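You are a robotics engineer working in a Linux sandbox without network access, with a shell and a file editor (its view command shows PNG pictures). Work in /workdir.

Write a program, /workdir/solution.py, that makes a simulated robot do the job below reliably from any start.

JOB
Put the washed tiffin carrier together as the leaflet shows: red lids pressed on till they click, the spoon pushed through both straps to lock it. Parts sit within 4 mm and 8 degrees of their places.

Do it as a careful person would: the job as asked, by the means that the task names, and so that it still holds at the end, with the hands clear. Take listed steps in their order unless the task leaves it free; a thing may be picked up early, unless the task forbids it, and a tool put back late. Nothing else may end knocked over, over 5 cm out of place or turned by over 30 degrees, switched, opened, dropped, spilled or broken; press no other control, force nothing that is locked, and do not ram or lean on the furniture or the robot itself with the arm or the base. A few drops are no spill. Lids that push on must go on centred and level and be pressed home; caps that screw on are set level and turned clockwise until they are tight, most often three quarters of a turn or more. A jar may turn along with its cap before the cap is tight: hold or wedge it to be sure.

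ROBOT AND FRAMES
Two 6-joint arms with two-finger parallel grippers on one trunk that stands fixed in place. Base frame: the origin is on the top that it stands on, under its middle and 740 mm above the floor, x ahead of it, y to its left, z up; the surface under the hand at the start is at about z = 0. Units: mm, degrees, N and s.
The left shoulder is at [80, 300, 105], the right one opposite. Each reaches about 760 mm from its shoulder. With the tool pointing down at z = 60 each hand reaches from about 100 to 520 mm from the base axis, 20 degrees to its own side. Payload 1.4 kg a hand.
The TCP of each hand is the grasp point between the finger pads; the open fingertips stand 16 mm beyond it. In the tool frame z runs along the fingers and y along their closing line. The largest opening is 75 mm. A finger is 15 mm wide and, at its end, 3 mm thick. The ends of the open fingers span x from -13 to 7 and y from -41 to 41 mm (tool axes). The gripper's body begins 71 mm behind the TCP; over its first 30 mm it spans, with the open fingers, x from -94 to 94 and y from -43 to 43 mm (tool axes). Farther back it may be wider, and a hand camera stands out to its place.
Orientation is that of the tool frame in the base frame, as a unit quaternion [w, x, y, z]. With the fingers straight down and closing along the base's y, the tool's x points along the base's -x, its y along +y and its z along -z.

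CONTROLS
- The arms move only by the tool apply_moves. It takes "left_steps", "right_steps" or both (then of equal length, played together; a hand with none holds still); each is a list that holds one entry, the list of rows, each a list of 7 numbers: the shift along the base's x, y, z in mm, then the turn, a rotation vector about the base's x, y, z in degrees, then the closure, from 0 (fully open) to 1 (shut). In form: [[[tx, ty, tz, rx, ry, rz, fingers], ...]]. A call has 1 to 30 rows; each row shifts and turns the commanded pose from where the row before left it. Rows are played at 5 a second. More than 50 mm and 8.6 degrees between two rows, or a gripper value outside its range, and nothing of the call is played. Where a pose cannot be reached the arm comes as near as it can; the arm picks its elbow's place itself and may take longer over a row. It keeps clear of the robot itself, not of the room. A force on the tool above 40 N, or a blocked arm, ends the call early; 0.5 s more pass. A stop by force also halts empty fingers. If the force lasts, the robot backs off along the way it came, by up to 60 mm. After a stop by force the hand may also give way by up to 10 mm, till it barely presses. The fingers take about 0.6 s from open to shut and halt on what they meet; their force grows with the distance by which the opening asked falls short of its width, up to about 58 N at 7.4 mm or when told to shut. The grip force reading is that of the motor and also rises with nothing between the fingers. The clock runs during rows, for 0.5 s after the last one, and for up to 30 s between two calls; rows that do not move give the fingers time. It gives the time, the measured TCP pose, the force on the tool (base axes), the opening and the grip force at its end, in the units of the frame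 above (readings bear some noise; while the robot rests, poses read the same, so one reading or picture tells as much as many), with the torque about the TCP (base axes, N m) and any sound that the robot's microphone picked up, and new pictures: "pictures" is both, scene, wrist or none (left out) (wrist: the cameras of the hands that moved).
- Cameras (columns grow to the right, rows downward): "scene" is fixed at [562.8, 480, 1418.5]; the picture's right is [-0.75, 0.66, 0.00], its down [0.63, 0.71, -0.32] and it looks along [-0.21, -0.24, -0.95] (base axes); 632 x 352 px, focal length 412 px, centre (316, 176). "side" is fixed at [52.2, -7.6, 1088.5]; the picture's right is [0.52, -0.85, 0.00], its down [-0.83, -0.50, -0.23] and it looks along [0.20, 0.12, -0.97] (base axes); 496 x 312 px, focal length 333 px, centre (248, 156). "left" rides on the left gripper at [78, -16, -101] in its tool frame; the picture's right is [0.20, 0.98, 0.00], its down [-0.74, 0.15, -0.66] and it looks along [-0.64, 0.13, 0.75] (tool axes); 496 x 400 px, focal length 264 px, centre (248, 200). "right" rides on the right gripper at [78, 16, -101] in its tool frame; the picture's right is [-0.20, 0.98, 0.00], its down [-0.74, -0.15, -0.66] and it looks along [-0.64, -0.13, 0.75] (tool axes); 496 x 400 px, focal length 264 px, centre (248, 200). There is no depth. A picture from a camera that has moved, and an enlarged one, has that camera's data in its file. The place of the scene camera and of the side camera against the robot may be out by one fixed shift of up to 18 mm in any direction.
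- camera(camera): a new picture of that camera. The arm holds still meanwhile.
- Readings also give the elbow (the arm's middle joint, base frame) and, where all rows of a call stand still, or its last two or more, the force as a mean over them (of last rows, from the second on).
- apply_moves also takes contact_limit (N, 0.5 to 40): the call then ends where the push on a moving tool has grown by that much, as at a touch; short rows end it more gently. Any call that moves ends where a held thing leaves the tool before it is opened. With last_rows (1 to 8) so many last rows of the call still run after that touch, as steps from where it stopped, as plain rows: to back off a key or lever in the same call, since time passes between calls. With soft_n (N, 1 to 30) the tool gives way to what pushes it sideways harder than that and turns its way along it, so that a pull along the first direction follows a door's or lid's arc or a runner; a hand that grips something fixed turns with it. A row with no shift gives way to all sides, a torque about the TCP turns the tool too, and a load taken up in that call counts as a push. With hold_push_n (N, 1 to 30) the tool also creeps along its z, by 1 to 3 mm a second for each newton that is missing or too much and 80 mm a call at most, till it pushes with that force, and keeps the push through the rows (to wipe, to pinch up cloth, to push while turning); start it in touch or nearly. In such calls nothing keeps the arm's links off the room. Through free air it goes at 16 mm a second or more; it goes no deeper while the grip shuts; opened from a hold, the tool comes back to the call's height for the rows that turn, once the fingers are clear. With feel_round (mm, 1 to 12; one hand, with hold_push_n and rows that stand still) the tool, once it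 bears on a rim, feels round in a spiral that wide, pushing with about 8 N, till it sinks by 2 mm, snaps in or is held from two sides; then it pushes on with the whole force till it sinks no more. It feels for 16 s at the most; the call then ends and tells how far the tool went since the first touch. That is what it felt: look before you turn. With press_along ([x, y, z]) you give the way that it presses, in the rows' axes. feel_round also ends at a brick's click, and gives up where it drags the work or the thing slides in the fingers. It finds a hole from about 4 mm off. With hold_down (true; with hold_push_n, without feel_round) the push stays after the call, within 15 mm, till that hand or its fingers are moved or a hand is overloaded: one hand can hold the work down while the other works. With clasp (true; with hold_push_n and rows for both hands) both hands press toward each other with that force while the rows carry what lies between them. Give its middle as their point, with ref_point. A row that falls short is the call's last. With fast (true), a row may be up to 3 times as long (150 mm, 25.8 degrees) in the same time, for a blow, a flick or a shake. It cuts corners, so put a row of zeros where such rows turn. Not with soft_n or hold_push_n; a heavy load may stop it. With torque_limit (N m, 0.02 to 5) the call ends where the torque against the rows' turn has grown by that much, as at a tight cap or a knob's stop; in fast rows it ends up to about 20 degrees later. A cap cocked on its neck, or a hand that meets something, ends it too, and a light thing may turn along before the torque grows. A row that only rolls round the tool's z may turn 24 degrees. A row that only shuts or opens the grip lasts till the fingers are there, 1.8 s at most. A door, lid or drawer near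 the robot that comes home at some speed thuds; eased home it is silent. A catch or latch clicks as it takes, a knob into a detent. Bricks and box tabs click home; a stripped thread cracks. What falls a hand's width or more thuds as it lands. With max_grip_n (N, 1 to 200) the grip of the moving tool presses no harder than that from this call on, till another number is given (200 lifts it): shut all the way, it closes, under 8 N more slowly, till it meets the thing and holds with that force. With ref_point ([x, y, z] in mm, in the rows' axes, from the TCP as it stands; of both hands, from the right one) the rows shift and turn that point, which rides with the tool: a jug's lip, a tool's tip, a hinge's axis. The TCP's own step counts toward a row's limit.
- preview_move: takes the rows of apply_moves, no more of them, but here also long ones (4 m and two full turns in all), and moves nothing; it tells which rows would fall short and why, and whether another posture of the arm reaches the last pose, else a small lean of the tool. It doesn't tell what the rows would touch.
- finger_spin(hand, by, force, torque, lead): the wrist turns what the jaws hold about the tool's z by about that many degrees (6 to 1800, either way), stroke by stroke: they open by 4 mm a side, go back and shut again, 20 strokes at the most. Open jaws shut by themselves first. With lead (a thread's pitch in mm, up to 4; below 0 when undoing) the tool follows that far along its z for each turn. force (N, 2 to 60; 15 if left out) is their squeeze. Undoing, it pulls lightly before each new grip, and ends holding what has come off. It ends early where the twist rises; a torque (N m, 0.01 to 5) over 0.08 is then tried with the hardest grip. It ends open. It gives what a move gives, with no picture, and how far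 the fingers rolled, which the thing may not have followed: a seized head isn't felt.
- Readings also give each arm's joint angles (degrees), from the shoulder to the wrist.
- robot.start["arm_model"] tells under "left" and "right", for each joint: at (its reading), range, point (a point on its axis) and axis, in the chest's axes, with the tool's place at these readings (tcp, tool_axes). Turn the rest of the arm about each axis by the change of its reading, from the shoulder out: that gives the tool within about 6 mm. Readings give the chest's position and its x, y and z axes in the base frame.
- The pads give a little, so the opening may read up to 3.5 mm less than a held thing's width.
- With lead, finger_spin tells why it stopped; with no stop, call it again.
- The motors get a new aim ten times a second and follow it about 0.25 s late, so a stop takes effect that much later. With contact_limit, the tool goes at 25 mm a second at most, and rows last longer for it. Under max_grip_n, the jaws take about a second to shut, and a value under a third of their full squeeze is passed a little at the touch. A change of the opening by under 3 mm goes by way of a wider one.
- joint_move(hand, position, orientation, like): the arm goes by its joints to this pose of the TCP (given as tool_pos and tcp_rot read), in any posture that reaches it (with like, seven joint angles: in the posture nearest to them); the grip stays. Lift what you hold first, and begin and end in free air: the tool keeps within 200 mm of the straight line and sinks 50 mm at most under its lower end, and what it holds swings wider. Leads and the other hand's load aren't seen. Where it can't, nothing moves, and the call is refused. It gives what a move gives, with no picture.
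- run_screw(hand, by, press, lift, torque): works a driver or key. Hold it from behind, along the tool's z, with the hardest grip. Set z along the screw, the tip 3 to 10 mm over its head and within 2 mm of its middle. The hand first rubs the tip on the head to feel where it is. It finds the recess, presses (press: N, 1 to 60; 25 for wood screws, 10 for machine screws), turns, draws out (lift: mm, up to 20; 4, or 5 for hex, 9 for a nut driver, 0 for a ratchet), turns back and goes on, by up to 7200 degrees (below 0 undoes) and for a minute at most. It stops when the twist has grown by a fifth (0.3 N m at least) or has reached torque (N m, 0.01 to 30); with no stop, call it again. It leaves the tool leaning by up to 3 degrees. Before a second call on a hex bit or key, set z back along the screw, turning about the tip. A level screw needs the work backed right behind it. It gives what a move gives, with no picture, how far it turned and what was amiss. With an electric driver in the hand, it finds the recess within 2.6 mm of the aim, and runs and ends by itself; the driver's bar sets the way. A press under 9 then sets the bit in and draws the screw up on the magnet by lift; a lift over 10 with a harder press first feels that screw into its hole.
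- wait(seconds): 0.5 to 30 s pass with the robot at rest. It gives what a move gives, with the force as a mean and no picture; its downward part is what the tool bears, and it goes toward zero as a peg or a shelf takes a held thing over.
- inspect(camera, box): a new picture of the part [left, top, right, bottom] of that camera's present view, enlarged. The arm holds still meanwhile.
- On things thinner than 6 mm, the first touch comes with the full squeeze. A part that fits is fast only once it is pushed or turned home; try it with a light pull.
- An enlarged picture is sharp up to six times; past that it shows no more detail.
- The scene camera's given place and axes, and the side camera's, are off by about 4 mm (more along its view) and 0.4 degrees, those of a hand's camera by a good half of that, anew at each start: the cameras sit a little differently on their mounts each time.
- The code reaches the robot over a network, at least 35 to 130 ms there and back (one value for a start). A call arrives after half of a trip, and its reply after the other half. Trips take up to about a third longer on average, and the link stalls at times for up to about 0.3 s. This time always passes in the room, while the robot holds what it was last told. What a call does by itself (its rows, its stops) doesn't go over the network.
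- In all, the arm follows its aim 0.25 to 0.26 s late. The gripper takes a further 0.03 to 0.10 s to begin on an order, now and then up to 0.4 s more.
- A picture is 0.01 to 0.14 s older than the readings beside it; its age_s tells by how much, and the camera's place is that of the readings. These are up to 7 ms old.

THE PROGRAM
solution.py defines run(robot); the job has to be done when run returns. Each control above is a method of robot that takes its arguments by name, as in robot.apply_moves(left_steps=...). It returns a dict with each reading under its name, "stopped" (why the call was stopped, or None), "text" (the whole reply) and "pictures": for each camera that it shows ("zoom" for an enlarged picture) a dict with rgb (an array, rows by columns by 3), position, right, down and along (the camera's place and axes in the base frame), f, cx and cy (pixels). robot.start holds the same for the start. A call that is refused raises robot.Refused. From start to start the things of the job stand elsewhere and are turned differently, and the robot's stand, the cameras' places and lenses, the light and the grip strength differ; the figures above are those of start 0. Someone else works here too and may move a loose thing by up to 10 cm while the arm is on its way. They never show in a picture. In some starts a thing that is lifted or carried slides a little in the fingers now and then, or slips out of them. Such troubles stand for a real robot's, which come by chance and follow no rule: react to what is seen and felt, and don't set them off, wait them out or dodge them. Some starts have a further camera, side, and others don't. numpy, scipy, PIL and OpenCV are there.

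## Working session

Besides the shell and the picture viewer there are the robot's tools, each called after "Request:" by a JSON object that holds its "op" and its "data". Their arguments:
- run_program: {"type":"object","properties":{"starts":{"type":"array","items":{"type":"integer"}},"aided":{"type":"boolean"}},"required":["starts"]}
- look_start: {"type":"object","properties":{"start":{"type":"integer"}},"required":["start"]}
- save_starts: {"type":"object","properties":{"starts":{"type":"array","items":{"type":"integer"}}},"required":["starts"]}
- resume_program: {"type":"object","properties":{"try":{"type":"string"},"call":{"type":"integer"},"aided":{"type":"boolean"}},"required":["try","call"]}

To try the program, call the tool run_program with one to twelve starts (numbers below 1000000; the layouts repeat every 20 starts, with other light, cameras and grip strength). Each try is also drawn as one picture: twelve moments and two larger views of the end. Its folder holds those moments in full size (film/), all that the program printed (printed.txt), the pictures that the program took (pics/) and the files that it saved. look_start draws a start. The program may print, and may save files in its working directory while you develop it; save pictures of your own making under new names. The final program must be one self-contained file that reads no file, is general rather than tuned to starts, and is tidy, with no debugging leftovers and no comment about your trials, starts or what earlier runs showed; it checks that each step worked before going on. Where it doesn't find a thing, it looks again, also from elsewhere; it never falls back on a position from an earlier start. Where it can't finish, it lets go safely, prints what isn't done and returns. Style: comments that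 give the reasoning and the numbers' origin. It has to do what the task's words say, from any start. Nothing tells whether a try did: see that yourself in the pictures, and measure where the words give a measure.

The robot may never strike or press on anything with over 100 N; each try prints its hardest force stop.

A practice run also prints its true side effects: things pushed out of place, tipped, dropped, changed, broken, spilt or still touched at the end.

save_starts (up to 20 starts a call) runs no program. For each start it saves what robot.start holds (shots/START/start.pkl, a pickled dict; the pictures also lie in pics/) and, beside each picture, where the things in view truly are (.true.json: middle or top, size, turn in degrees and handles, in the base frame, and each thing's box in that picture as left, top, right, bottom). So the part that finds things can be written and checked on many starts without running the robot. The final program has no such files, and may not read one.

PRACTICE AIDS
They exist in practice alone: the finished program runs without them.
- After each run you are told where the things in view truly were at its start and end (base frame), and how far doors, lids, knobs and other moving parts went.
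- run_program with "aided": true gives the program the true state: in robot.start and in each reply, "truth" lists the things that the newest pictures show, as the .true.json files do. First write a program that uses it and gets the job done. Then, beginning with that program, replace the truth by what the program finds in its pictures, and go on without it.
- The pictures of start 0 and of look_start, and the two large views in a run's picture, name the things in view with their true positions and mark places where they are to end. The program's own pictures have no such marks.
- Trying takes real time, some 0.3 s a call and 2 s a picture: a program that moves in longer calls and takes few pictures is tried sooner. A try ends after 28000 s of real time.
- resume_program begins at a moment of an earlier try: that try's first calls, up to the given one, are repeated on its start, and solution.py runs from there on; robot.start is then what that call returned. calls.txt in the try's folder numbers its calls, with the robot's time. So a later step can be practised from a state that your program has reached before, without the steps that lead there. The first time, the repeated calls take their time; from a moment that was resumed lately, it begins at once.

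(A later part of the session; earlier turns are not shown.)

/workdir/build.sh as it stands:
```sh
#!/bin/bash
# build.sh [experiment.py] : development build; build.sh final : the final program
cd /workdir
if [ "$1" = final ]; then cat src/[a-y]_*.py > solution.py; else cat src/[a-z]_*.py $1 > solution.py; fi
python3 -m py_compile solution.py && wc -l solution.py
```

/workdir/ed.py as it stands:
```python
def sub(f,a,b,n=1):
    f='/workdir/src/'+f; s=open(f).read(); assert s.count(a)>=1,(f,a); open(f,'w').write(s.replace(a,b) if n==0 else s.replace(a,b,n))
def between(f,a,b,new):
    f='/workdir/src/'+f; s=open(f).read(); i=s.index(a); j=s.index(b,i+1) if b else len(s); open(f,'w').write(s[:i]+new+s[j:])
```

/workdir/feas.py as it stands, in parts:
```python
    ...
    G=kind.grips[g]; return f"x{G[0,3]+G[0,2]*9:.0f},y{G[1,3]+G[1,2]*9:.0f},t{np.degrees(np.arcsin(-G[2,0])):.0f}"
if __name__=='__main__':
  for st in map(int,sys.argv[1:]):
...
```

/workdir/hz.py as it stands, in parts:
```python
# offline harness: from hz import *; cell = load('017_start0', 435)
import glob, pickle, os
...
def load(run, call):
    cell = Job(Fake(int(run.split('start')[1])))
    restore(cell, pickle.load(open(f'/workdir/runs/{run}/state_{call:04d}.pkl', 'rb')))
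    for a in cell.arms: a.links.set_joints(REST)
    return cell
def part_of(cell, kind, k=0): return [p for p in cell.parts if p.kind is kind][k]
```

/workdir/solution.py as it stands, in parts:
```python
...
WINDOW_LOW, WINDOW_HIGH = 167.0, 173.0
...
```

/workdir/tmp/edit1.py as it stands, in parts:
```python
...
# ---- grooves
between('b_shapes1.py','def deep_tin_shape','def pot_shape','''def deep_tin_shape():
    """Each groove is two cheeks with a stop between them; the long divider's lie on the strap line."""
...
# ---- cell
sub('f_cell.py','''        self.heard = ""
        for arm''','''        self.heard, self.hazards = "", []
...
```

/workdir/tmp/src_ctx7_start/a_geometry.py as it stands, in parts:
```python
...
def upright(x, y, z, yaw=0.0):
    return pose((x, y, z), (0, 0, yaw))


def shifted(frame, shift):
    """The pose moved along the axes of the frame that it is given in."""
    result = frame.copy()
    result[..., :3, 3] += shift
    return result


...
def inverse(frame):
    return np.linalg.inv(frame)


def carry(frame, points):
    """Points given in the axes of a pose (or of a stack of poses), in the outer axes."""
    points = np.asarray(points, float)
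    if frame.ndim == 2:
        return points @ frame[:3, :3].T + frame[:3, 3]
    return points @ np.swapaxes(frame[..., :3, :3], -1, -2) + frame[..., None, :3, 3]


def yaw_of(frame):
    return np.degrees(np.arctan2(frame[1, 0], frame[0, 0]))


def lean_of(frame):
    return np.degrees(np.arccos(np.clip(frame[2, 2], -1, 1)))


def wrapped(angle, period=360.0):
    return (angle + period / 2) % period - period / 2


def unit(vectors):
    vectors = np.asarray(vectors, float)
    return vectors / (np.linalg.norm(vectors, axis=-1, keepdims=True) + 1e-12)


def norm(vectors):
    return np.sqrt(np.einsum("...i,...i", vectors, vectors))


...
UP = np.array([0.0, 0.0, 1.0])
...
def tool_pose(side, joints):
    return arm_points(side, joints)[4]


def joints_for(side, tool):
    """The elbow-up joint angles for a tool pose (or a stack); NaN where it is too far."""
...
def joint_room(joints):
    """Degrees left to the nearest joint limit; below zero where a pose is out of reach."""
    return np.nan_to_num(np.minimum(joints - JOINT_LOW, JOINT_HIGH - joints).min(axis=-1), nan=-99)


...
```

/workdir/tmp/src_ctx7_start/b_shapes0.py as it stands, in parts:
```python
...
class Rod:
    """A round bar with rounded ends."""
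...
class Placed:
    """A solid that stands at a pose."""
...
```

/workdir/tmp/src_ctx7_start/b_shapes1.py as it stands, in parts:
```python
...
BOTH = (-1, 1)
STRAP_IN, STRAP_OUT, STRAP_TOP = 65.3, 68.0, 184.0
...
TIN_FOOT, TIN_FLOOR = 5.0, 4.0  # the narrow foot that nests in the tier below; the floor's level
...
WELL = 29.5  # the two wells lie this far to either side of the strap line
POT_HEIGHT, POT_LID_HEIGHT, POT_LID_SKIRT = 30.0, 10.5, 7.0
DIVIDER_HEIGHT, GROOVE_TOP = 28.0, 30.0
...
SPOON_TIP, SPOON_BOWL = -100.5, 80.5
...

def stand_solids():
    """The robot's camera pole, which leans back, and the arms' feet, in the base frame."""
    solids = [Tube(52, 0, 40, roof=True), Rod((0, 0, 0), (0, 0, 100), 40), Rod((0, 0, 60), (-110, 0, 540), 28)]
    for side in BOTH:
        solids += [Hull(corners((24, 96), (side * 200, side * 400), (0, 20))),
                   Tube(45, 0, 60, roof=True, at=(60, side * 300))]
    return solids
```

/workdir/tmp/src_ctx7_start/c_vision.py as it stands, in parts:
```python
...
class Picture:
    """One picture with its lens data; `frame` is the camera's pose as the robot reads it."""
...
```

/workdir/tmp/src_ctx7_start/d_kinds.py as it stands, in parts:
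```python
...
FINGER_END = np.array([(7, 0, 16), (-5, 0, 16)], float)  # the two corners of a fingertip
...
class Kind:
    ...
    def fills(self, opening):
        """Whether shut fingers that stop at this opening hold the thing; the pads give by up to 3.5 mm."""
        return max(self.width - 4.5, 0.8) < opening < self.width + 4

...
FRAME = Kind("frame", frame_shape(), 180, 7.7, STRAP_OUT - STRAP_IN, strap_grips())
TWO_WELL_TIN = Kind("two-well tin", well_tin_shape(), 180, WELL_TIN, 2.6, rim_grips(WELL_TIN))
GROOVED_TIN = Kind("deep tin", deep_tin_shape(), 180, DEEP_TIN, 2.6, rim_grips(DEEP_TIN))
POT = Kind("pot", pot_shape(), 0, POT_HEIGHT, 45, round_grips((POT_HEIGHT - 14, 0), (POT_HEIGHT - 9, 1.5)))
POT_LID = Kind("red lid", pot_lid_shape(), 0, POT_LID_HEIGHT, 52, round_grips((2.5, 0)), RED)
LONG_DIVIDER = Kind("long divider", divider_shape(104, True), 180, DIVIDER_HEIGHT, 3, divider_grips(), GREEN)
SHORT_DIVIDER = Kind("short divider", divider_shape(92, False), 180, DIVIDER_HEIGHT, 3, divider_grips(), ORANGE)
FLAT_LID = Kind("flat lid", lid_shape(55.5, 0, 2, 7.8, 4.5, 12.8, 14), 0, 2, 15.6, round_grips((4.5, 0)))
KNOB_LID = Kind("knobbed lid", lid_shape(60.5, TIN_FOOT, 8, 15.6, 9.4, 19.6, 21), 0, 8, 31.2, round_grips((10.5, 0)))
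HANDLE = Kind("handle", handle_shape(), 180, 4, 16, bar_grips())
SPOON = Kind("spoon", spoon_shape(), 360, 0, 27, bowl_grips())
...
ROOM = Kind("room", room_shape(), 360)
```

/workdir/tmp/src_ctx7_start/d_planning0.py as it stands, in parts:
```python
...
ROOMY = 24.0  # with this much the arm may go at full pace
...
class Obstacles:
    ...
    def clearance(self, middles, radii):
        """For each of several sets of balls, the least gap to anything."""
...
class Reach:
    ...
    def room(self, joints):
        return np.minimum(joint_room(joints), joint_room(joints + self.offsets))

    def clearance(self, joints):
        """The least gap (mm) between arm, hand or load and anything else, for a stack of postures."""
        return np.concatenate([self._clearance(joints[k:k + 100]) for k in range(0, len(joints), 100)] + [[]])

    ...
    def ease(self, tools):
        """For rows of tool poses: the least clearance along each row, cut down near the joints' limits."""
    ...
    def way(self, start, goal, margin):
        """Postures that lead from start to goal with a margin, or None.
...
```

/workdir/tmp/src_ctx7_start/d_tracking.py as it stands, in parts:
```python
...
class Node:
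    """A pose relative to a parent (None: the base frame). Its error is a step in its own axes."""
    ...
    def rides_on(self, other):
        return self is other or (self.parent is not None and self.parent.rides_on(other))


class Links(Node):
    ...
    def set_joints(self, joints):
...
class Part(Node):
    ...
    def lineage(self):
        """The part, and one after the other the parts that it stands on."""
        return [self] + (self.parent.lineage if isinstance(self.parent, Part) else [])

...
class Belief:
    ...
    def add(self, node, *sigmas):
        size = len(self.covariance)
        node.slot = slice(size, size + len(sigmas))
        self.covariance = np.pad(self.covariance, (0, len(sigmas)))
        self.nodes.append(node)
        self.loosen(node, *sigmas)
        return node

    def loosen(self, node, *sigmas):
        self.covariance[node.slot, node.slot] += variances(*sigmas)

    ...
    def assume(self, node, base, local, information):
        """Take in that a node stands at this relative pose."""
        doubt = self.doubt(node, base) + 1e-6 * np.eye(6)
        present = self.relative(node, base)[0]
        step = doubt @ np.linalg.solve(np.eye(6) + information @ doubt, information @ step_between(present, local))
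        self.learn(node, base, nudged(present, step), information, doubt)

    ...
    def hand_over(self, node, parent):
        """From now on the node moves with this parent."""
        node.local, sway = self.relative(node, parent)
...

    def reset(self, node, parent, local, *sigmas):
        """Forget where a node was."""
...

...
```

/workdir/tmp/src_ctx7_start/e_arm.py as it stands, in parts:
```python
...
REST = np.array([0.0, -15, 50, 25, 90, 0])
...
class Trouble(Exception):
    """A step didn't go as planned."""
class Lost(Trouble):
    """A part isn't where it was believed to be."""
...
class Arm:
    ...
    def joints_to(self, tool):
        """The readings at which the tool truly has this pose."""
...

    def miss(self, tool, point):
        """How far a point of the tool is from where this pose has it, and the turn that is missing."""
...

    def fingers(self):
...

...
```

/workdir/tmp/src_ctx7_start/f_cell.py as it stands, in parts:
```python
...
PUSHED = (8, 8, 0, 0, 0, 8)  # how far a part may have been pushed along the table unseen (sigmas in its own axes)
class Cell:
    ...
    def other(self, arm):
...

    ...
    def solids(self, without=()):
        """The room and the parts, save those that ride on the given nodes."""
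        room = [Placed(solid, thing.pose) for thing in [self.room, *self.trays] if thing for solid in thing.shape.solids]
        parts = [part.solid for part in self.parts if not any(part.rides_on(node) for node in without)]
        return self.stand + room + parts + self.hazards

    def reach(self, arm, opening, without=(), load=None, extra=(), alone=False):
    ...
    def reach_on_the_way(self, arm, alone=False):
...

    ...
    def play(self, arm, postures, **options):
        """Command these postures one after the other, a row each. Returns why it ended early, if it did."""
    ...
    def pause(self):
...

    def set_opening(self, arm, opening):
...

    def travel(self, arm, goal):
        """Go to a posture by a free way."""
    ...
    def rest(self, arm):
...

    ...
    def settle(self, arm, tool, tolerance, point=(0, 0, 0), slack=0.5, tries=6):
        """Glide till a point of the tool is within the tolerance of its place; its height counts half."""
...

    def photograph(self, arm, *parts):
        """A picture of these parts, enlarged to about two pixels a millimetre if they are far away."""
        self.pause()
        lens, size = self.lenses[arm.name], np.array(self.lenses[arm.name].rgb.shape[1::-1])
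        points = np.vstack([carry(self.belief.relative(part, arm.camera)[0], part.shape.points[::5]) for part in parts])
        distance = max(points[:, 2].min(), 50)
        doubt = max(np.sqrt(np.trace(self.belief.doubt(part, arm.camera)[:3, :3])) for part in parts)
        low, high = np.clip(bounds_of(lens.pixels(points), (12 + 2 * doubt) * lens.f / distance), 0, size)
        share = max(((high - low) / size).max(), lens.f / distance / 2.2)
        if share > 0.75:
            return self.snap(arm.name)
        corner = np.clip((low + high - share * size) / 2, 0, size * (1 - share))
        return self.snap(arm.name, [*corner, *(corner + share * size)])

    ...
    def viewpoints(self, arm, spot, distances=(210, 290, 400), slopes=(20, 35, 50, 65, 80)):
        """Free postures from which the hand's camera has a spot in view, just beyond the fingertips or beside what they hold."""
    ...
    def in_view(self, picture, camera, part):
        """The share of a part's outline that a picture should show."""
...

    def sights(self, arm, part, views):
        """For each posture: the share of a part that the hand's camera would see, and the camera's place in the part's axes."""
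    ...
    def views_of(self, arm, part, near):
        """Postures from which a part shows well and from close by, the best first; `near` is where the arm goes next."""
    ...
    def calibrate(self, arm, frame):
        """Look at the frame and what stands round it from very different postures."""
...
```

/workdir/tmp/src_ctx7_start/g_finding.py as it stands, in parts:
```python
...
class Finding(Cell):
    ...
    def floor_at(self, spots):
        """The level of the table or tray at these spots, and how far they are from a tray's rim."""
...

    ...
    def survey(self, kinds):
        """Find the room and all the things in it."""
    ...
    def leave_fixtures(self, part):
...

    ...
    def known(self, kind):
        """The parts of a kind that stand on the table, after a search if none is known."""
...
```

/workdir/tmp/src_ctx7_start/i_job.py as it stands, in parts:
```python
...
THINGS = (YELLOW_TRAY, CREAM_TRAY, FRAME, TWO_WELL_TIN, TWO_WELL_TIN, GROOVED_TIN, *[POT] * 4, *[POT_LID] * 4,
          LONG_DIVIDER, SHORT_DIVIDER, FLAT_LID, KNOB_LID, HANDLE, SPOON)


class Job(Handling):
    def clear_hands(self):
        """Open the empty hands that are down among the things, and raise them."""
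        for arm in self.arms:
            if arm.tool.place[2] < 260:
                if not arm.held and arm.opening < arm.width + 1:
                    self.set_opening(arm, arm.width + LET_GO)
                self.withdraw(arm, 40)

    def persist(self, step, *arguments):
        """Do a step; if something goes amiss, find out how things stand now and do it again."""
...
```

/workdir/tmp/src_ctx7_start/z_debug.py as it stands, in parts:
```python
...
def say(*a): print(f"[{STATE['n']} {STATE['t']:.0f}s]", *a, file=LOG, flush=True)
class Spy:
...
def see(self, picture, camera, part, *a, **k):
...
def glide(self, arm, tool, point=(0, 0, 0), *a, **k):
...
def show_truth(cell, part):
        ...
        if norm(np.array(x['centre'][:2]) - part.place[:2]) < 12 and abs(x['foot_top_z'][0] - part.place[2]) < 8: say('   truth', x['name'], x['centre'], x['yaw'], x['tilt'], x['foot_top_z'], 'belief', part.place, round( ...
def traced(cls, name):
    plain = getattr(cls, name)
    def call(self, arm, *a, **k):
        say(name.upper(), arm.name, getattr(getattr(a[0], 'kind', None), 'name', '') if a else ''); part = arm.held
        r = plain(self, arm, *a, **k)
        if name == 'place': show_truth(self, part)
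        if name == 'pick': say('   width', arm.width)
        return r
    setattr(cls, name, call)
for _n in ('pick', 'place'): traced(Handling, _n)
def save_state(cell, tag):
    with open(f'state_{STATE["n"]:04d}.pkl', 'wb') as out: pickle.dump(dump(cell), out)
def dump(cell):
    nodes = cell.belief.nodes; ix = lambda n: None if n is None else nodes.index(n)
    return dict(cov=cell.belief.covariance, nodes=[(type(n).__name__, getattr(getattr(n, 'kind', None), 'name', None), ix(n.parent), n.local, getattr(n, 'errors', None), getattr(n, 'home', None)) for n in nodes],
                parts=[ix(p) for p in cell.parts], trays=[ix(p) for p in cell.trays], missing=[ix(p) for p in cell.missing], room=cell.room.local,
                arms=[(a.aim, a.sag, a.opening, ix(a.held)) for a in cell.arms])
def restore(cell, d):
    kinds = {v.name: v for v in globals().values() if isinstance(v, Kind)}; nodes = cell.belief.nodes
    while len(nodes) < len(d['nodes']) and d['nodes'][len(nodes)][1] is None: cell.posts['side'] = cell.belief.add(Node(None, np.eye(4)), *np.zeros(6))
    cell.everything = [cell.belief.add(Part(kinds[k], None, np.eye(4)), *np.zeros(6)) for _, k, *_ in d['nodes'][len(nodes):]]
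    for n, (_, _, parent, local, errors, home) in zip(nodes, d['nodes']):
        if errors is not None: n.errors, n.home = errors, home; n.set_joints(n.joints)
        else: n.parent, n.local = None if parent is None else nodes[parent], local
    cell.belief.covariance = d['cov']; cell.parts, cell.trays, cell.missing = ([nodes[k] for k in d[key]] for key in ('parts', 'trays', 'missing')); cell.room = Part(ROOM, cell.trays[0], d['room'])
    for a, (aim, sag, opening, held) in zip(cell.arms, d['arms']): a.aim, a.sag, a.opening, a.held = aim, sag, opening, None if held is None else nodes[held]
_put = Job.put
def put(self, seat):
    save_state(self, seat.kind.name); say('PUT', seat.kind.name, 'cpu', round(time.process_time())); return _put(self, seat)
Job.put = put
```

```bash
cd /workdir && cat > src/h_handling.py <<'EOF'

# ======================================================================================
# Picking parts up and setting them down
# ======================================================================================

HOVER = 60.0  # from this far above a part, the hand's camera sees all of it
SPARE, LET_GO = 14.0, 6.0  # the opening beyond a part's width, to take it and to leave it
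AMPLE = 8.0  # more clearance than this is no better
GUARD = 18.0  # N; ends a move at a touch, and is more than the joints' friction shows
BORNE = 6.0  # N; with this much more force a part is known to rest on something
IN_VIEW = 0.3  # a picture that shows less of a part's outline can't tell that it is gone
# How far a part may have shifted unseen (sigmas in its own axes): jostled in the stack, turned
# as the pads close on it, or slid in the fingers.
JOSTLED, BRUSHED = (0.4, 0.4, 0, 0, 0, 0.4), (4, 4, 0, 0, 0, 4)
PINCHED, SLID, SLID_FLAT = (1.5, 1.5, 0.3, 1, 1, 3), (4, 4, 4, 7, 7, 7), (4, 0, 4, 0, 7, 0)


def levelled(frame):
    return upright(*frame[:3, 3], yaw_of(frame))


def spaced(start, end, stride):
    """From start to end in equal steps no longer than the stride, without the start."""
    return np.linspace(start, end, int(np.ceil(abs(end - start) / stride)) + 1)[1:]


class Seat:
    """The place of a part: at `offset` in the axes of `base`, and turned by `yaw` against `guide`.

    The part comes in from `rise` away. At the distances in `gates` it enters something tight,
    with `room` to either side. It is let go `early` before its place, or pressed till it clicks.
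    A way in is a turn of the part and a lean that it may start with, where the arm's reach ends.
    """

    axis = UP  # against the way in, in the part's axes
    leans = (0,)
    watched = False  # whether the free hand's camera has to look on

    def __init__(self, kind, base, offset, gates, room, rise=HOVER, guide=None, yaw=0.0, early=0.0, clicks=False):
        self.kind, self.base, self.offset, self.guide, self.yaw = kind, base, offset, guide or base, yaw
        self.gates, self.room, self.rise, self.early, self.clicks = gates, room, rise, early, clicks
        self.ways = list(itertools.product(self.turns(), self.leans))
        self.way, self.part = self.ways[0], None

    def turns(self):
        return self.kind.turns

    @property
    def pose(self):
        return upright(*carry(levelled(self.base.pose), self.offset), yaw_of(self.guide.pose) + self.yaw)

    def on_way(self, way, distance):
        """The part's pose at a distance along a way, in the seat's axes."""
        turn, lean = way
        return turn @ pose(distance * UP, (0, lean * np.interp(distance, (self.gates[0] + 6, self.rise), (0, 1)), 0))

    def all_ways(self):
        """The part's poses along each way, and what each way costs."""
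        distances = np.linspace(self.early, self.rise, max(3, int(self.rise / 20) + 1))
        poses = self.pose @ np.array([[self.on_way(way, distance) for distance in distances] for way in self.ways])
        return poses, np.array([abs(lean) / 5 for _, lean in self.ways])

    def tool(self, distance, aside=(0, 0, 0)):
        """The tool's pose that has the held part this far from its place."""
        return self.pose @ self.on_way(self.way, distance) @ pose(aside) @ inverse(self.part.local)

    def point(self, distance):
        """The point of the held part that matters most there, in the tool's axes."""
        return self.part.local[:3, 3]

    def misfit(self):
        """How far the part is from its place: along the way in, aside of it, in lean and in turn."""
        home = inverse(levelled(self.base.pose)) @ self.pose @ self.on_way(self.way, 0)
        off = inverse(self.base.pose @ home) @ self.part.pose
        along = off[:3, 3] @ self.axis
        turn = abs(wrapped(yaw_of(off), self.kind.period)) if self.kind.period else 0.0
        return along, norm(off[:3, 3] - along * self.axis), lean_of(off), turn

    def is_filled(self):
        """Within the job's 4 mm and 8 degrees, less what the pictures may be off by."""
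        along, aside, lean, turn = self.misfit()
        return abs(along) < 2.5 and aside < max(3.3, self.room) and lean < 4 and turn < 6


class Grooves(Seat):
    """A divider's place. Once it is well into its grooves it is let go, and slides home by itself."""

    leans, watched = (0, -10, 10), True


class Windows(Seat):
    """The spoon's place. It comes in level from either side, and may start a little rolled."""

    axis, leans, watched = np.array([1.0, 0, 0]), (0, -7, 7), True
    HOME = 12.3  # as in the leaflet: the tip stands out by 20 mm, and the bowl stops just short of the strap

    def turns(self):
        return FRAME.turns

    def on_way(self, way, distance):
        turn, roll = way
        return turn @ pose((self.HOME + distance, 0, 0), (roll * distance / self.rise, 0, 0))

    def point(self, distance):
        """The tip; once that is through the first window, midway between the two."""
        return carry(self.part.local, (SPOON_TIP + max(self.gates[0] - distance, 0) / 2, 0, 0))


class Handling(Finding):
    """The cell with its ways to take and leave parts."""

    watcher = None  # the free arm, while its camera looks on

    # ---- rating grips

    def rate(self, arm, ways, grips, opening, without=()):
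        """For each way of a part and each grip, the ease with which an arm follows."""
        tools = ways[:, None] @ grips[:, None]
        return self.reach(arm, opening, without, alone=True).ease(tools.reshape(-1, *tools.shape[2:])).reshape(tools.shape[:2])

    def rate_pick(self, arm, part, at=None):
        """Ease for each turn and grip. The fingertips may come close to the floor, so they are rated a little higher."""
        turned = levelled(part.pose if at is None else at) @ part.kind.turns
        ways = np.stack([shifted(turned, height * UP) for height in np.linspace(5, HOVER, 3)], axis=1)
        return self.rate(arm, ways, part.kind.grips, part.kind.width + SPARE, [part])

    def rate_seat(self, arm, seat, grips, without=()):
        """Ease for each way and grip."""
        ways, costs = seat.all_ways()
        return np.minimum(self.rate(arm, ways, grips, seat.kind.width + LET_GO, without), AMPLE + 4) - costs[:, None]

    # ---- checking

    def shows(self, arm, part):
        return self.in_view(self.lenses[arm.name], arm.camera, part) > IN_VIEW

    def look(self, arm, part, play, loose=None):
        return self.see(self.photograph(arm, part), arm.camera, part, play, loose)

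    def look_at_stack(self, arm, picture, top, play):
        """Update what a picture shows of a part, of the one under it and of the lowest. Tells if any was seen."""
        parts = dict.fromkeys([top.footing, *top.lineage[1::-1]])
        shown = [part for part in parts if self.in_view(picture, arm.camera, part) > 0.15]
        return any([self.see(picture, arm.camera, part, play, top.footing) for part in shown])

    def look_over(self, arm, top, near):
        """Make sure where a part or a stack stands. A tilted hand's camera doesn't see what is right below it."""
        for looker, posture in ((arm, near), (self.other(arm), REST)):
            views = self.views_of(looker, top, posture)[:9:4]
            if len(views):
                self.rest(self.other(looker))
            for view in views:
                self.travel(looker, view)
                if self.look_at_stack(looker, self.photograph(looker, *top.lineage), top, PUSHED):
                    return self.rest(self.other(arm))
        raise Lost(top.footing)

    def look_at_seat(self, arm, seat):
        """Update the part and what it goes onto. Seen in one picture, the two share that camera's errors."""
        part, stack = seat.part, [] if seat.base is self.room else [seat.base]
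        seen = expected = False
        for looker in filter(None, (arm, self.watcher)):
            picture = self.photograph(looker, part, *stack, settled=looker is not arm)
            if stack and looker is self.watcher:
                self.look_at_stack(looker, picture, seat.base, BRUSHED)
            if self.in_view(picture, looker.camera, part) > IN_VIEW / 2:
                seen |= bool(self.see(picture, looker.camera, part, SLID_FLAT if part.kind.flat else SLID))
                expected |= self.shows(looker, part)
            if stack and looker is arm:
                self.look_at_stack(looker, picture, seat.base, BRUSHED)
        if expected and not seen:
            raise Trouble(f"the {part.kind.name} isn't seen in the hand")

    def post_watcher(self, arm, seat):
        """Bring the free hand's camera to where it sees the held part's side as it goes in."""
        watcher, present = self.other(arm), arm.joints
        spot = seat.pose[:3, 3] + seat.kind.height * UP
        views = self.viewpoints(watcher, spot, (200, 250, 320), (10, 25, 40, 50, 60))
        for distance in (seat.rise, *seat.gates, seat.early):
            arm.links.set_joints(arm.joints_to(seat.tool(distance)))
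            views = views[self.reach_on_the_way(watcher).clearance(views) > ROOMY]
        worths = np.zeros(len(views))
        for distance in (seat.gates[0], seat.early):
            arm.links.set_joints(arm.joints_to(seat.tool(distance)))
            shares, eyes = self.sights(watcher, seat.part, views)
            worths += shares * np.abs(unit(eyes)[:, 1]) - norm(eyes) / 2000
        arm.links.set_joints(present)
        say("watch", len(views), worths.max(initial=-9))
        if len(views):
            self.watcher = watcher
            self.travel(watcher, views[np.argmax(worths)])

    # ---- taking

    def withdraw(self, arm, height):
        """Rise straight up, as far toward this height above the present place as the arm reaches."""
        here = arm.tool.pose
        heights = np.arange(0, height + 5, 5.0)
        within = joint_room(arm.joints_to(np.array([shifted(here, h * UP) for h in heights]))) > 1
        for step in spaced(0, heights[max(np.argmin(np.append(within, False)) - 1, 0)], 35):
            ended = self.glide(arm, shifted(here, step * UP))
            if ended:
                raise Trouble(f"the {arm.name} hand was stopped as it rose: {ended}")

    def pick(self, arm, part, grip):
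        """Take a part; `grip` is the tool's pose in the part's axes."""
        def tool(height=0.0):
            return shifted(levelled(part.pose) @ grip, height * UP)

        self.rest(self.other(arm))
        if self.sights(arm, part, [arm.joints_to(tool(HOVER))])[0][0] < IN_VIEW:
            self.look_over(arm, part, arm.joints_to(tool(HOVER)))
        self.travel(arm, arm.joints_to(tool(HOVER)))
        self.set_opening(arm, part.kind.width + SPARE)
        # Just above the part the fingers can't touch it yet, whatever the first look got wrong.
        above = min(part.kind.height - carry(grip, FINGER_END)[:, 2].min() + 8, HOVER - 10)
        for height, lower, tolerance in ((HOVER, above, 2.5), (above, 3, 1.0)):
            if not self.look(arm, part, PUSHED) and self.shows(arm, part):
                raise Lost(part)
            self.settle(arm, tool(height), tolerance)
            if any(self.glide(arm, tool(step), contact_limit=GUARD) for step in spaced(height, lower, 15)):
                raise Trouble(f"the fingers met something on their way to the {part.kind.name}")
        self.settle(arm, tool(), 1.0, tries=3)
        self.set_opening(arm, 0)
        if not part.kind.fills(arm.width):
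            raise Trouble(f"the fingers closed to {arm.width:.1f} mm on the {part.kind.name}")
        self.leave_fixtures(part)
        self.belief.hand_over(part, arm.tool)
        self.belief.loosen(part, *PINCHED)
        # The pads centre the part between them, and a flat part also lies flat on them.
        self.belief.assume(arm.tool, part, grip, np.diag([0, 1 / 0.4 ** 2, 0, *np.array([1, 0, 1]) * part.kind.flat / 0.7 ** 2]))
        arm.held = part
        self.withdraw(arm, HOVER)

    # ---- setting down

    def creep(self, arm, seat, start, end, aside):
        """Move the held part on in short steps. Tells if something bore it or stood in its way."""
        back = (seat.pose @ seat.way[0])[:3, :3] @ seat.axis
        free, sag = np.clip(arm.force @ back, 2, 5), arm.sag  # the joints' friction shows as a force
        for distance in spaced(start, end, 1.2 if seat.room < 1 else 2.2):
            goal, point = seat.tool(distance, aside), seat.point(distance)
            if self.glide(arm, goal, point, seat.slack) or (arm.force @ back > free + BORNE and arm.miss(goal, point)[0] @ back < -1):
                arm.sag = sag
                return True
        return False

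    def press(self, arm):
        """Push straight down, by aiming ever deeper, till there is a click or far more force than one takes."""
        for _ in range(8):
            deeper = joints_for(arm.side, shifted(tool_pose(arm.side, arm.aim), -1.5 * UP))
            if arm.force[2] > (12 if "snap" in self.heard else 24) or self.play(arm, [deeper]):
                break
        return "snap" in self.heard

    def enter(self, arm, seat, gate):
        """Bring the held part from just before a gate through it; after the last one, to its place.

        Returns how far it then is from its place.
        """
        home = gate < 10
        across = np.linalg.svd([seat.axis])[2][1:]
        for attempt in range(10):
            self.look_at_seat(arm, seat)
            # If it catches again and again, the pictures are a little off: feel round that place.
            angle = np.radians(137.5 * attempt)
            aside = 0.5 * seat.room * np.sqrt(max(attempt - 1, 0)) * np.array([np.cos(angle), np.sin(angle)]) @ across
            self.settle(arm, seat.tool(gate + 3, aside), max(seat.room / 2, 0.5), seat.point(gate + 3), seat.slack)
            self.heard = ""
            borne = self.creep(arm, seat, gate + 3, -4 if home else gate - 5, aside)
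            if not (borne or home or seat.watched):
                return gate - 5
            for part in seat.base.lineage if seat.base is not self.room else ():
                self.belief.loosen(part, *JOSTLED)
            if seat.clicks:
                if self.press(arm):
                    return 0.0
            else:
                self.look_at_seat(arm, seat)
                along, _, lean, _ = seat.misfit()
                say("   enter", gate, attempt, borne, np.array(seat.misfit()))
                if along < (1.6 if home else gate - 2.5) and lean < 2.5 + abs(seat.way[1]) * (seat.kind is SPOON):
                    return along
            self.glide(arm, seat.tool(gate + 3), seat.point(gate + 3))
        raise Trouble(f"the {seat.kind.name} doesn't go into its place")

    def advance(self, arm, seat, start, end):
        """Bring the held part on along its way, where nothing should hold it up."""
        for distance in spaced(start, end, 25 if end > seat.gates[0] else 18):
            if self.glide(arm, seat.tool(distance), seat.point(distance), seat.slack, contact_limit=GUARD):
                raise Trouble(f"the {seat.kind.name} met something on its way in")
            if seat.watched and distance < seat.gates[0]:
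                # The stack tips at less force than the arm can feel, so it is watched instead.
                self.look_at_seat(arm, seat)
                if seat.misfit()[0] > distance + 5:
                    raise Trouble(f"the {seat.kind.name} sticks on its way in")

    def bring_in(self, arm, seat):
        """Take the held part through all gates. If that fails, back out by the same way."""
        distance = seat.rise
        try:
            self.look_at_seat(arm, seat)
            self.settle(arm, seat.tool(distance), 2.0, seat.point(distance))
            for gate in seat.gates:
                self.advance(arm, seat, distance, gate + 3)
                distance = self.enter(arm, seat, gate)
            if seat.gates[-1] >= 10:
                self.advance(arm, seat, distance, seat.early)
                self.settle(arm, seat.tool(seat.early), 1.2, seat.point(seat.early), tries=3)
        except Trouble:
            for distance in spaced(min(seat.misfit()[0], seat.rise), seat.rise, 18) if arm.held else ():
                self.glide(arm, seat.tool(distance), seat.point(distance))
            raise

    def place(self, arm, seat):
        """Bring the held part to its place, leave it there and check it."""
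        part = seat.part = arm.held
        if not self.look(arm, part, SLID_FLAT if part.kind.flat else SLID) and self.shows(arm, part):
            raise Trouble(f"the {part.kind.name} isn't seen in the hand")
        self.rest(self.other(arm))
        self.choose_way(arm, seat)
        if seat.base is not self.room:
            self.look_over(arm, seat.base, arm.joints_to(seat.tool(seat.rise)))
            self.choose_way(arm, seat)
        self.travel(arm, arm.joints_to(seat.tool(seat.rise)))
        self.watcher = None
        if seat.watched:
            self.post_watcher(arm, seat)
        self.bring_in(arm, seat)
        if arm.force[2] > BORNE:
            self.glide(arm, arm.tool.pose)  # takes the load off, or the hand would drop as it opens
        arm.held = None
        self.belief.hand_over(part, None if seat.base is self.room else seat.base)
        self.set_opening(arm, max(arm.width, part.kind.width) + LET_GO)
        self.settle_part(seat)
        self.rest(self.other(arm))
        self.withdraw(arm, HOVER)
        if not seat.clicks:
            self.check_seat(arm, seat)

    def choose_way(self, arm, seat):
        eases = self.rate_seat(arm, seat, inverse(seat.part.local)[None])[:, 0]
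        if not np.isfinite(eases.max()):
            raise Trouble(f"the {seat.kind.name} sits badly in the hand")
        seat.way = seat.ways[np.argmax(eases)]
        say("   way", int(np.argmax(eases)), seat.way[1], eases.max())

    def settle_part(self, seat):
        """A part that is let go sinks onto its seat, somewhere within the room that it has there."""
        part, home = seat.part, seat.pose @ seat.on_way(seat.way, 0)
        if part.parent is not None:
            home = inverse(levelled(part.parent.pose)) @ home
        self.belief.reset(part, part.parent, home, seat.room / 2, seat.room / 2, 0.4, 0.3, 0.3, 1.0)

    def check_seat(self, arm, seat):
        part = seat.part
        seen = self.shows(arm, part) and self.look(arm, part, SLID)
        for view in () if seen else self.views_of(arm, part, arm.joints)[:9:4]:
            self.travel(arm, view)
            picture = self.photograph(arm, *part.lineage)
            if part.parent is not None:
                self.look_at_stack(arm, picture, part.parent, BRUSHED)
            if self.see(picture, arm.camera, part, SLID):
                seen = True
                break
        say("   after", bool(seen), np.array(seat.misfit()))
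        if not seen:
            raise Lost(part)
        if seat.base is not self.room and not seat.is_filled():
            raise Trouble(f"the {part.kind.name} doesn't sit right")

    # ---- choosing

    def free_spots(self, part, near=(280, 0)):
        """Level places with room round them, the best first."""
        spots = np.array([(x, y, 0.0) for x in range(130, 520, 20) for y in range(-260, 261, 20)])
        spots[:, 2], from_rim = self.floor_at(spots)
        reach = part.kind.radius + 6
        level = from_rim > reach
        others = [other.solid for other in self.parts if not other.rides_on(part)]
        gaps = np.min([solid.distance(spots + height * UP) for height in (4, 25)
                       for solid in others + self.stand + [Placed(self.room.shape.solids[0], self.room.pose)]], axis=0) - reach
        worth = np.minimum(gaps, 70) - norm(spots[:, :2] - near) / 6
        return spots[[k for k in np.argsort(-worth) if level[k] and gaps[k] > 12]]

    def table_seat(self, kind, place):
        in_room = inverse(self.room.pose) @ place
        return Seat(kind, self.room, in_room[:3, 3], (3,), 4.0, yaw=yaw_of(in_room))

    def relay(self, part, taker, wanted):
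        """Stand a part where `taker` can get the grip that it wants (a worth for each grip)."""
        kind, best = part.kind, (-np.inf,)
        picks = {arm: self.rate_pick(arm, part) for arm in self.arms}
        yaws = range(0, kind.period, 30) if kind.period else [0]
        for count, (spot, yaw) in enumerate(itertools.product(self.free_spots(part)[::2], yaws)):
            at = upright(*spot, yaw)
            loss = (np.minimum(self.rate_pick(taker, part, at).max(axis=0) - AMPLE, 0) + wanted).max() - wanted.max()
            for giver in self.arms if loss > -3 else ():
                eases = np.minimum(self.rate_pick(giver, part, at).max(axis=0), picks[giver].max(axis=0))
                worths = np.minimum(eases, AMPLE) - kind.costs + loss
                if worths.max() > best[0]:
                    best = (worths.max(), giver, int(np.argmax(worths)), at)
            if best[0] > AMPLE - 2 - count / 10:
                break
        if len(best) == 1:
            raise Trouble(f"no hand can take the {kind.name}")
        _, giver, grip, at = best
        say("relay", kind.name, giver.name, best[0], at[:3, 3], yaw_of(at), count)
        self.pick(giver, part, kind.turns[np.argmax(picks[giver][:, grip])] @ kind.grips[grip])
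        self.place(giver, self.table_seat(kind, at))

    def fetch(self, seat, parts):
        """Take one of these parts with a hand and a grip that can also bring it to the seat."""
        kind = seat.kind
        for relays in range(3):
            wanted = {arm: np.minimum(self.rate_seat(arm, seat, kind.grips, parts if len(parts) == 1 else ()).max(axis=0), AMPLE)
                      - kind.costs for arm in self.arms}
            taker = max(self.arms, key=lambda arm: wanted[arm].max())
            if not np.isfinite(wanted[taker].max()):
                raise Trouble(f"no hand can bring the {kind.name} to its place")
            choices = []
            for part, arm in itertools.product(parts, self.arms):
                picks = self.rate_pick(arm, part)
                worths = np.minimum(wanted[arm], picks.max(axis=0) - kind.costs)
                grip = int(np.argmax(worths))
                turn = int(np.argmax(picks[:, grip]))
                choices.append((worths[grip] + picks[turn, grip] / 100, picks.max(), part, arm, kind.turns[turn] @ kind.grips[grip]))
            worth, _, part, arm, grip = max(choices, key=lambda choice: choice[0])
            say("fetch", kind.name, arm.name, "worth", worth, "wanted", taker.name, wanted[taker].max(), part.place, "tilt", 180 - lean_of(grip), grip[:3, 3])
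            if worth > min(wanted[taker].max() - 1, 3) or (relays and np.isfinite(worth)):
                return self.pick(arm, part, grip) or arm
            self.relay(max(choices, key=lambda choice: choice[1])[2], taker, wanted[taker])
        raise Trouble(f"no good hold on the {kind.name}")
EOF
python3 - <<'EOF'
from ed import *
sub('h_handling.py','''        self.way, self.part = self.ways[0], None
''','''        self.way, self.part = self.ways[0], None
        self.slack = 0.5 if room > 1.5 or clicks else 0.3  # degrees by which the wrist may be off
''')
sub('f_cell.py','''    def photograph(self, arm, *parts):
        """A picture of these parts, enlarged to about two pixels a millimetre if they are far away."""
        self.pause()
''','''    def photograph(self, arm, *parts, settled=False):
        """A picture of these parts, enlarged to about two pixels a millimetre if they are far away."""
        if not settled:
            self.pause()
''')
sub('f_cell.py','''        return self.stand + room + parts + self.hazards
''','''        return self.stand + [POLE_ZONE] + room + parts + self.hazards
''')
sub('b_shapes1.py','''def stand_solids():''','''POLE_ZONE = Rod((0, 0, 60), (-110, 0, 540), 46)  # the robot keeps its arms this far from its own pole


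def stand_solids():''')
between('i_job.py','    def put(self, seat):',None,'''    def put(self, seat):
        def step():
            if seat.base.footing in self.missing:
                self.known(FRAME)
            arm = next((arm for arm in self.arms if arm.held), None)
            askew = seat.part in self.parts and seat.part.parent is seat.base
            self.place(arm or self.fetch(seat, [seat.part] if askew else self.known(seat.kind)), seat)
            return seat.part

        return self.persist(step)

    def put_tier(self, kind, below):
        frame = below.footing
        step = 4.0 if below is frame else below.kind.height - TIN_FOOT
        level = below.place[2] - frame.place[2] + step
        gates = (STRAP_TOP - level - (kind.height - 14), 6) if kind is not KNOB_LID else (6,)
        return self.put(Seat(kind, below, (0, 0, step), gates, 1.6, STRAP_TOP + 10 - level, frame))

    def fill(self, tin):
        pots = [self.put(Seat(POT, tin, (0, side * WELL, TIN_FLOOR), (3,), 2.2, 65)) for side in BOTH]
        for pot in pots:
            self.put(Seat(POT_LID, pot, (0, 0, POT_HEIGHT - POT_LID_SKIRT), (8,), 1.2, clicks=True))

    def learn_arm(self, arm):
        frame = self.known(FRAME)[0]
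        self.rest(self.other(arm))
        self.calibrate(arm, frame)
        return frame

    def prepare(self):
        self.survey(THINGS)
        for arm in self.arms:
            frame = self.persist(self.learn_arm, arm)
        return frame

    def assemble(self, frame):
        tin = self.put_tier(TWO_WELL_TIN, frame)
        self.fill(tin)
        deep = self.put_tier(GROOVED_TIN, tin)
        gate = GROOVE_TOP - TIN_FLOOR
        self.put(Grooves(LONG_DIVIDER, deep, (0, 0, TIN_FLOOR), (gate,), 0.7, 72, early=9))
        self.put(Grooves(SHORT_DIVIDER, deep, (0, 0, TIN_FLOOR), (DIVIDER_HEIGHT, DIVIDER_HEIGHT / 2), 0.7, 72, yaw=90, early=6))
        self.put(Seat(FLAT_LID, deep, (0, 0, TIN_FLOOR + DIVIDER_HEIGHT), (25, 3), 1.9, 55))
        tin = self.put_tier(TWO_WELL_TIN, deep)
        self.fill(tin)
        self.put_tier(KNOB_LID, tin)
        self.put(Seat(HANDLE, frame, (0, 0, 163), (21, 3), 1.6, 35))
        gates = [strap - SPOON_TIP - Windows.HOME for strap in (STRAP_OUT, -STRAP_IN)]
        self.put(Windows(SPOON, frame, (0, 0, 168.5), gates, 1.5, gates[0] + 22))
        for arm in self.arms:
            self.rest(arm)
''')
# debug
between('z_debug.py','def traced(cls, name):',None,'''def traced(cls, name):
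    plain = getattr(cls, name)
    def call(self, arm, *a, **k):
        save_state(self)
        say(name.upper(), arm.name, getattr(getattr(a[0], 'kind', None), 'name', '') if a else ''); part = arm.held
        r = plain(self, arm, *a, **k)
        if name == 'place': show_truth(self, part)
        if name == 'pick': say('   width', arm.width)
        return r
    setattr(cls, name, call)
for _n in ('pick', 'place'): traced(Handling, _n)
def save_state(cell):
    with open(f'state_{STATE["n"]:04d}.pkl', 'wb') as out: pickle.dump(dump(cell), out)
def dump(cell):
    nodes = cell.belief.nodes; ix = lambda n: None if n is None else nodes.index(n)
    return dict(cov=cell.belief.covariance, nodes=[(type(n).__name__, getattr(getattr(n, 'kind', None), 'name', None), ix(n.parent), n.local, getattr(n, 'errors', None), getattr(n, 'home', None)) for n in nodes],
                parts=[ix(p) for p in cell.parts], trays=[ix(p) for p in cell.trays], missing=[ix(p) for p in cell.missing], room=cell.room.local,
                arms=[(a.aim, a.sag, a.opening, ix(a.held)) for a in cell.arms], joints=[a.joints for a in cell.arms], widths=[a.width for a in cell.arms],
                confirmed=[ix(p) for p in cell.parts if p.confirmed], lenses={k: (v.f, v.centre, v.frame, v.rgb.shape) for k, v in cell.lenses.items()})
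def restore(cell, d):
    kinds = {v.name: v for v in globals().values() if isinstance(v, Kind)}; nodes = cell.belief.nodes
    while len(nodes) > sum(n[1] is None for n in d['nodes']): nodes.pop(); cell.posts.pop('side'); cell.lenses.pop('side')
    while len(nodes) < len(d['nodes']) and d['nodes'][len(nodes)][1] is None: cell.posts['side'] = cell.belief.add(Node(None, np.eye(4)), *np.zeros(6))
    n = nodes[-1].slot.stop; cell.belief.covariance = cell.belief.covariance[:n, :n]
    cell.everything = [cell.belief.add(Part(kinds[k], None, np.eye(4)), *np.zeros(6)) for _, k, *_ in d['nodes'][len(nodes):]]
    for n, (_, _, parent, local, errors, home) in zip(nodes, d['nodes']):
        if errors is not None: n.errors, n.home = errors, home; n.set_joints(n.joints)
        else: n.parent, n.local = None if parent is None else nodes[parent], local
    cell.belief.covariance = d['cov']; cell.parts, cell.trays, cell.missing = ([nodes[k] for k in d[key]] for key in ('parts', 'trays', 'missing')); cell.room = Part(ROOM, cell.trays[0], d['room'])
    for a, (aim, sag, opening, held) in zip(cell.arms, d['arms']): a.aim, a.sag, a.opening, a.held = aim, sag, opening, None if held is None else nodes[held]
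    for a, q, w in zip(cell.arms, d.get('joints', ()), d.get('widths', ())): a.links.set_joints(q); a.width = w
    for k in d.get('confirmed', d['parts']): nodes[k].confirmed = True
    for k, (f, c, T, shape) in d.get('lenses', {}).items(): cell.lenses[k] = Picture(dict(rgb=np.zeros(shape, np.uint8), f=f, cx=c[0] + .5, cy=c[1] + .5, position=T[:3, 3], right=T[:3, 0], down=T[:3, 1], along=T[:3, 2]))
_put = Job.put
def put(self, seat):
    for part in self.parts if STATE.get('resumed') else ():
        if part.kind is seat.kind and part.parent is seat.base and norm(part.place - seat.pose[:3, 3]) < 18: seat.part = part; return part
    save_state(self); say('PUT', seat.kind.name, 'cpu', round(time.process_time())); return _put(self, seat)
Job.put = put
def resumed(robot, run, call):
    class Start:
        start = pickle.load(open(f'/workdir/shots/{int(run.split("start")[1]) % 20}/start.pkl', 'rb'))
    cell = Job(Start); restore(cell, pickle.load(open(f'/workdir/runs/{run}/state_{call:04d}.pkl', 'rb')))
    cell.robot = Spy(robot); STATE.update(n=call, resumed=True)
    return cell, next(p for p in cell.parts if p.kind is FRAME)
''')
EOF
cat > e9.py <<'EOF'
def run(robot):
    cell = Job(Spy(robot))
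    try: cell.assemble(cell.prepare()); print('DONE')
    except Exception: say(traceback.format_exc()); print(traceback.format_exc()[-300:])
EOF
cat > tmp/site.py <<'EOF'
from hz import *
import sys, time
cell=load('017_start0',435)
frame=part_of(cell,FRAME)
# rehearse the whole job on phantom parts
class Dry(Job):
    pass
def rehearse(cell, place):
    keep=cell.parts; out=[]
    fr=Part(FRAME,None,place); cell.parts=[fr]
    def put(seat):
        e=[(np.minimum(cell.rate_seat(a,seat,seat.kind.grips).max(axis=0),12)-seat.kind.costs).max() for a in cell.arms]
        out.append((seat.kind.name,e))
        p=Part(seat.kind,seat.base,inverse(seat.base.pose)@seat.pose@seat.on_way(seat.way,0)); cell.parts.append(p); return p
    cell.put=put; cell.rest=lambda a:None
    cell.assemble(fr); cell.parts=keep
    return out
if __name__=='__main__':
  room0=cell.trays[0].local.copy(), cell.trays[1].local.copy()
  for name,f,sh in (('A',(350,150,-90),0),('8',(315,132,-91),0),('14',(337,147,-93),0),('B',(300,0,-90),1),('B7',(282,1,-89),1),('3',(229,152,3),0),('5',(304,150,-5),0),('12',(392,146,0),0)):
    for t,l in zip(cell.trays,room0): t.local=shifted(l,np.array((-50,-150,0))*sh)
    t=time.time(); o=rehearse(cell,upright(f[0],f[1],0,f[2]))
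    print(name,' '.join(f"{n[:4]}:{e[0]:.0f}/{e[1]:.0f}".replace('-inf','x') for n,e in o), round(time.time()-t))
EOF
PYTHONPATH=. python3 tmp/site.py
```

```text
Traceback (most recent call last):
  File "/workdir/tmp/site.py", line 1, in <module>
    from hz import *
  File "/workdir/hz.py", line 4, in <module>
    exec(''.join(open(f).read() for f in sorted(glob.glob('/workdir/src/[a-z]_*.py'))), globals())
    ~~~~^^^^^^^^^^^^^^^^^^^^^^^^^^^^^^^^^^^^^^^^^^^^^^^^^^^^^^^^^^^^^^^^^^^^^^^^^^^^^^^^^^^^^^^^^^
  File "<string>", line 5, in <module>
ModuleNotFoundError: No module named 'cv2'
```

```bash
cd /workdir && mv tmp/site.py tmp/sites.py && python3 tmp/sites.py
```

```text
A two-:11/10 pot:3/-2 pot:3/3 red :0/-1 red :-0/-0 deep:11/10 long:0/x shor:10/4 flat:4/4 two-:12/10 pot:1/x pot:3/-5 red :1/-4 red :3/x knob:11/11 hand:x/11 spoo:x/10 1
8 two-:11/11 pot:3/1 pot:3/3 red :0/0 red :-0/-0 deep:11/11 long:0/-2 shor:10/4 flat:4/4 two-:12/11 pot:1/-6 pot:3/2 red :1/-3 red :3/1 knob:11/11 hand:-2/11 spoo:x/10 1
14 two-:11/10 pot:3/-2 pot:3/3 red :0/-1 red :-0/-0 deep:11/10 long:0/x shor:10/2 flat:4/4 two-:12/10 pot:1/x pot:3/-3 red :1/-4 red :3/x knob:11/11 hand:x/11 spoo:x/10 1
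B two-:11/11 pot:3/3 pot:3/3 red :0/0 red :-0/-0 deep:11/11 long:0/0 shor:10/10 flat:4/4 two-:12/12 pot:-2/1 pot:3/3 red :-1/1 red :3/3 knob:11/12 hand:11/12 spoo:-1/8 1
B7 two-:11/11 pot:3/3 pot:3/3 red :0/0 red :-0/-0 deep:11/11 long:0/0 shor:10/10 flat:4/4 two-:12/12 pot:-2/1 pot:3/3 red :-1/1 red :3/3 knob:11/12 hand:12/12 spoo:x/5 1
3 two-:7/11 pot:3/1 pot:3/3 red :-0/0 red :0/-0 deep:11/11 long:0/x shor:10/10 flat:4/4 two-:12/11 pot:3/-2 pot:-2/3 red :3/-1 red :-1/3 knob:11/11 hand:11/x spoo:-1/x 1
5 two-:11/10 pot:3/1 pot:3/3 red :-0/0 red :0/-0 deep:11/10 long:0/x shor:9/9 flat:4/4 two-:12/11 pot:3/-2 pot:-3/3 red :3/-1 red :-2/3 knob:11/11 hand:12/x spoo:x/x 1
12 two-:11/10 pot:3/-2 pot:3/3 red :-0/-1 red :0/-0 deep:11/3 long:0/x shor:7/4 flat:4/4 two-:12/10 pot:3/-6 pot:-4/-5 red :3/-3 red :-2/x knob:11/11 hand:12/x spoo:1/x 1
```

```bash
cd /workdir && python3 - <<'EOF'
from ed import *
between('i_job.py','class Job(Handling):','    def clear_hands','''def follow_leaflet(frame, put):
    """Go through the leaflet's steps. `put` fills a seat, and returns the part that is then in it."""
    def tier(kind, below):
        step = 4.0 if below is frame else below.kind.height - TIN_FOOT
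        level = below.place[2] - frame.place[2] + step
        # A tin's prongs have to take the straps between them, and then its foot has to nest.
        gates = (6,) if kind is KNOB_LID else (STRAP_TOP - level - (kind.height - 14), 6)
        return put(Seat(kind, below, (0, 0, step), gates, 1.6, STRAP_TOP + 10 - level, frame))

    def fill(tin):
        pots = [put(Seat(POT, tin, (0, side * WELL, TIN_FLOOR), (3,), 2.2, 65)) for side in BOTH]
        for pot in pots:
            put(Seat(POT_LID, pot, (0, 0, POT_HEIGHT - POT_LID_SKIRT), (8,), 1.2, clicks=True))
        return tin

    deep = tier(GROOVED_TIN, fill(tier(TWO_WELL_TIN, frame)))
    floor = (0, 0, TIN_FLOOR)
    put(Grooves(LONG_DIVIDER, deep, floor, (GROOVE_TOP - TIN_FLOOR,), 0.7, 72, early=9))
    put(Grooves(SHORT_DIVIDER, deep, floor, (DIVIDER_HEIGHT, DIVIDER_HEIGHT / 2), 0.7, 72, yaw=90, early=6))
    put(Seat(FLAT_LID, deep, (0, 0, TIN_FLOOR + DIVIDER_HEIGHT), (25, 3), 1.9, 55))
    tier(KNOB_LID, fill(tier(TWO_WELL_TIN, deep)))
    put(Seat(HANDLE, frame, (0, 0, HANDLE_LEVEL), (STRAP_TOP - HANDLE_LEVEL, 3), 1.6, 35))
    gates = [strap - SPOON_TIP - Windows.HOME for strap in (STRAP_OUT, -STRAP_IN)]
    put(Windows(SPOON, frame, (0, 0, WINDOW_LOW + 1.5), gates, 1.5, gates[0] + 22))


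class Job(Handling):
''')
sub('i_job.py','''          LONG_DIVIDER, SHORT_DIVIDER, FLAT_LID, KNOB_LID, HANDLE, SPOON)
''','''          LONG_DIVIDER, SHORT_DIVIDER, FLAT_LID, KNOB_LID, HANDLE, SPOON)
HANDLE_LEVEL = 163.0  # the top of the knob, on which the handle's plate lies
''')
between('i_job.py','    def put_tier(self','    def learn_arm','')
between('i_job.py','    def assemble(self',None,'''    def assemble(self, frame):
        follow_leaflet(frame, self.put)
        for arm in self.arms:
            self.rest(arm)
''')
EOF
cat > mkres.sh <<'EOF'
#!/bin/bash
# mkres.sh RUN CALL : build solution.py that resumes from that saved state
cat > /workdir/er.py <<EOT
def run(robot):
    cell, frame = resumed(robot, '$1', $2)
    try: cell.pause(); ${3:-cell.assemble(frame)}; print('DONE')
    except Exception: say(traceback.format_exc()); print(traceback.format_exc()[-300:])
EOT
/workdir/build.sh er.py
EOF
chmod +x mkres.sh; ./mkres.sh 017_start0 435; sed -n 433,437p runs/017_start0/calls.txt
```

```text
2528 solution.py
433 535.1 s apply_moves
434 536.6 s apply_moves
435 538.0 s apply_moves
436 541.9 s apply_moves
437 546.8 s apply_moves
```

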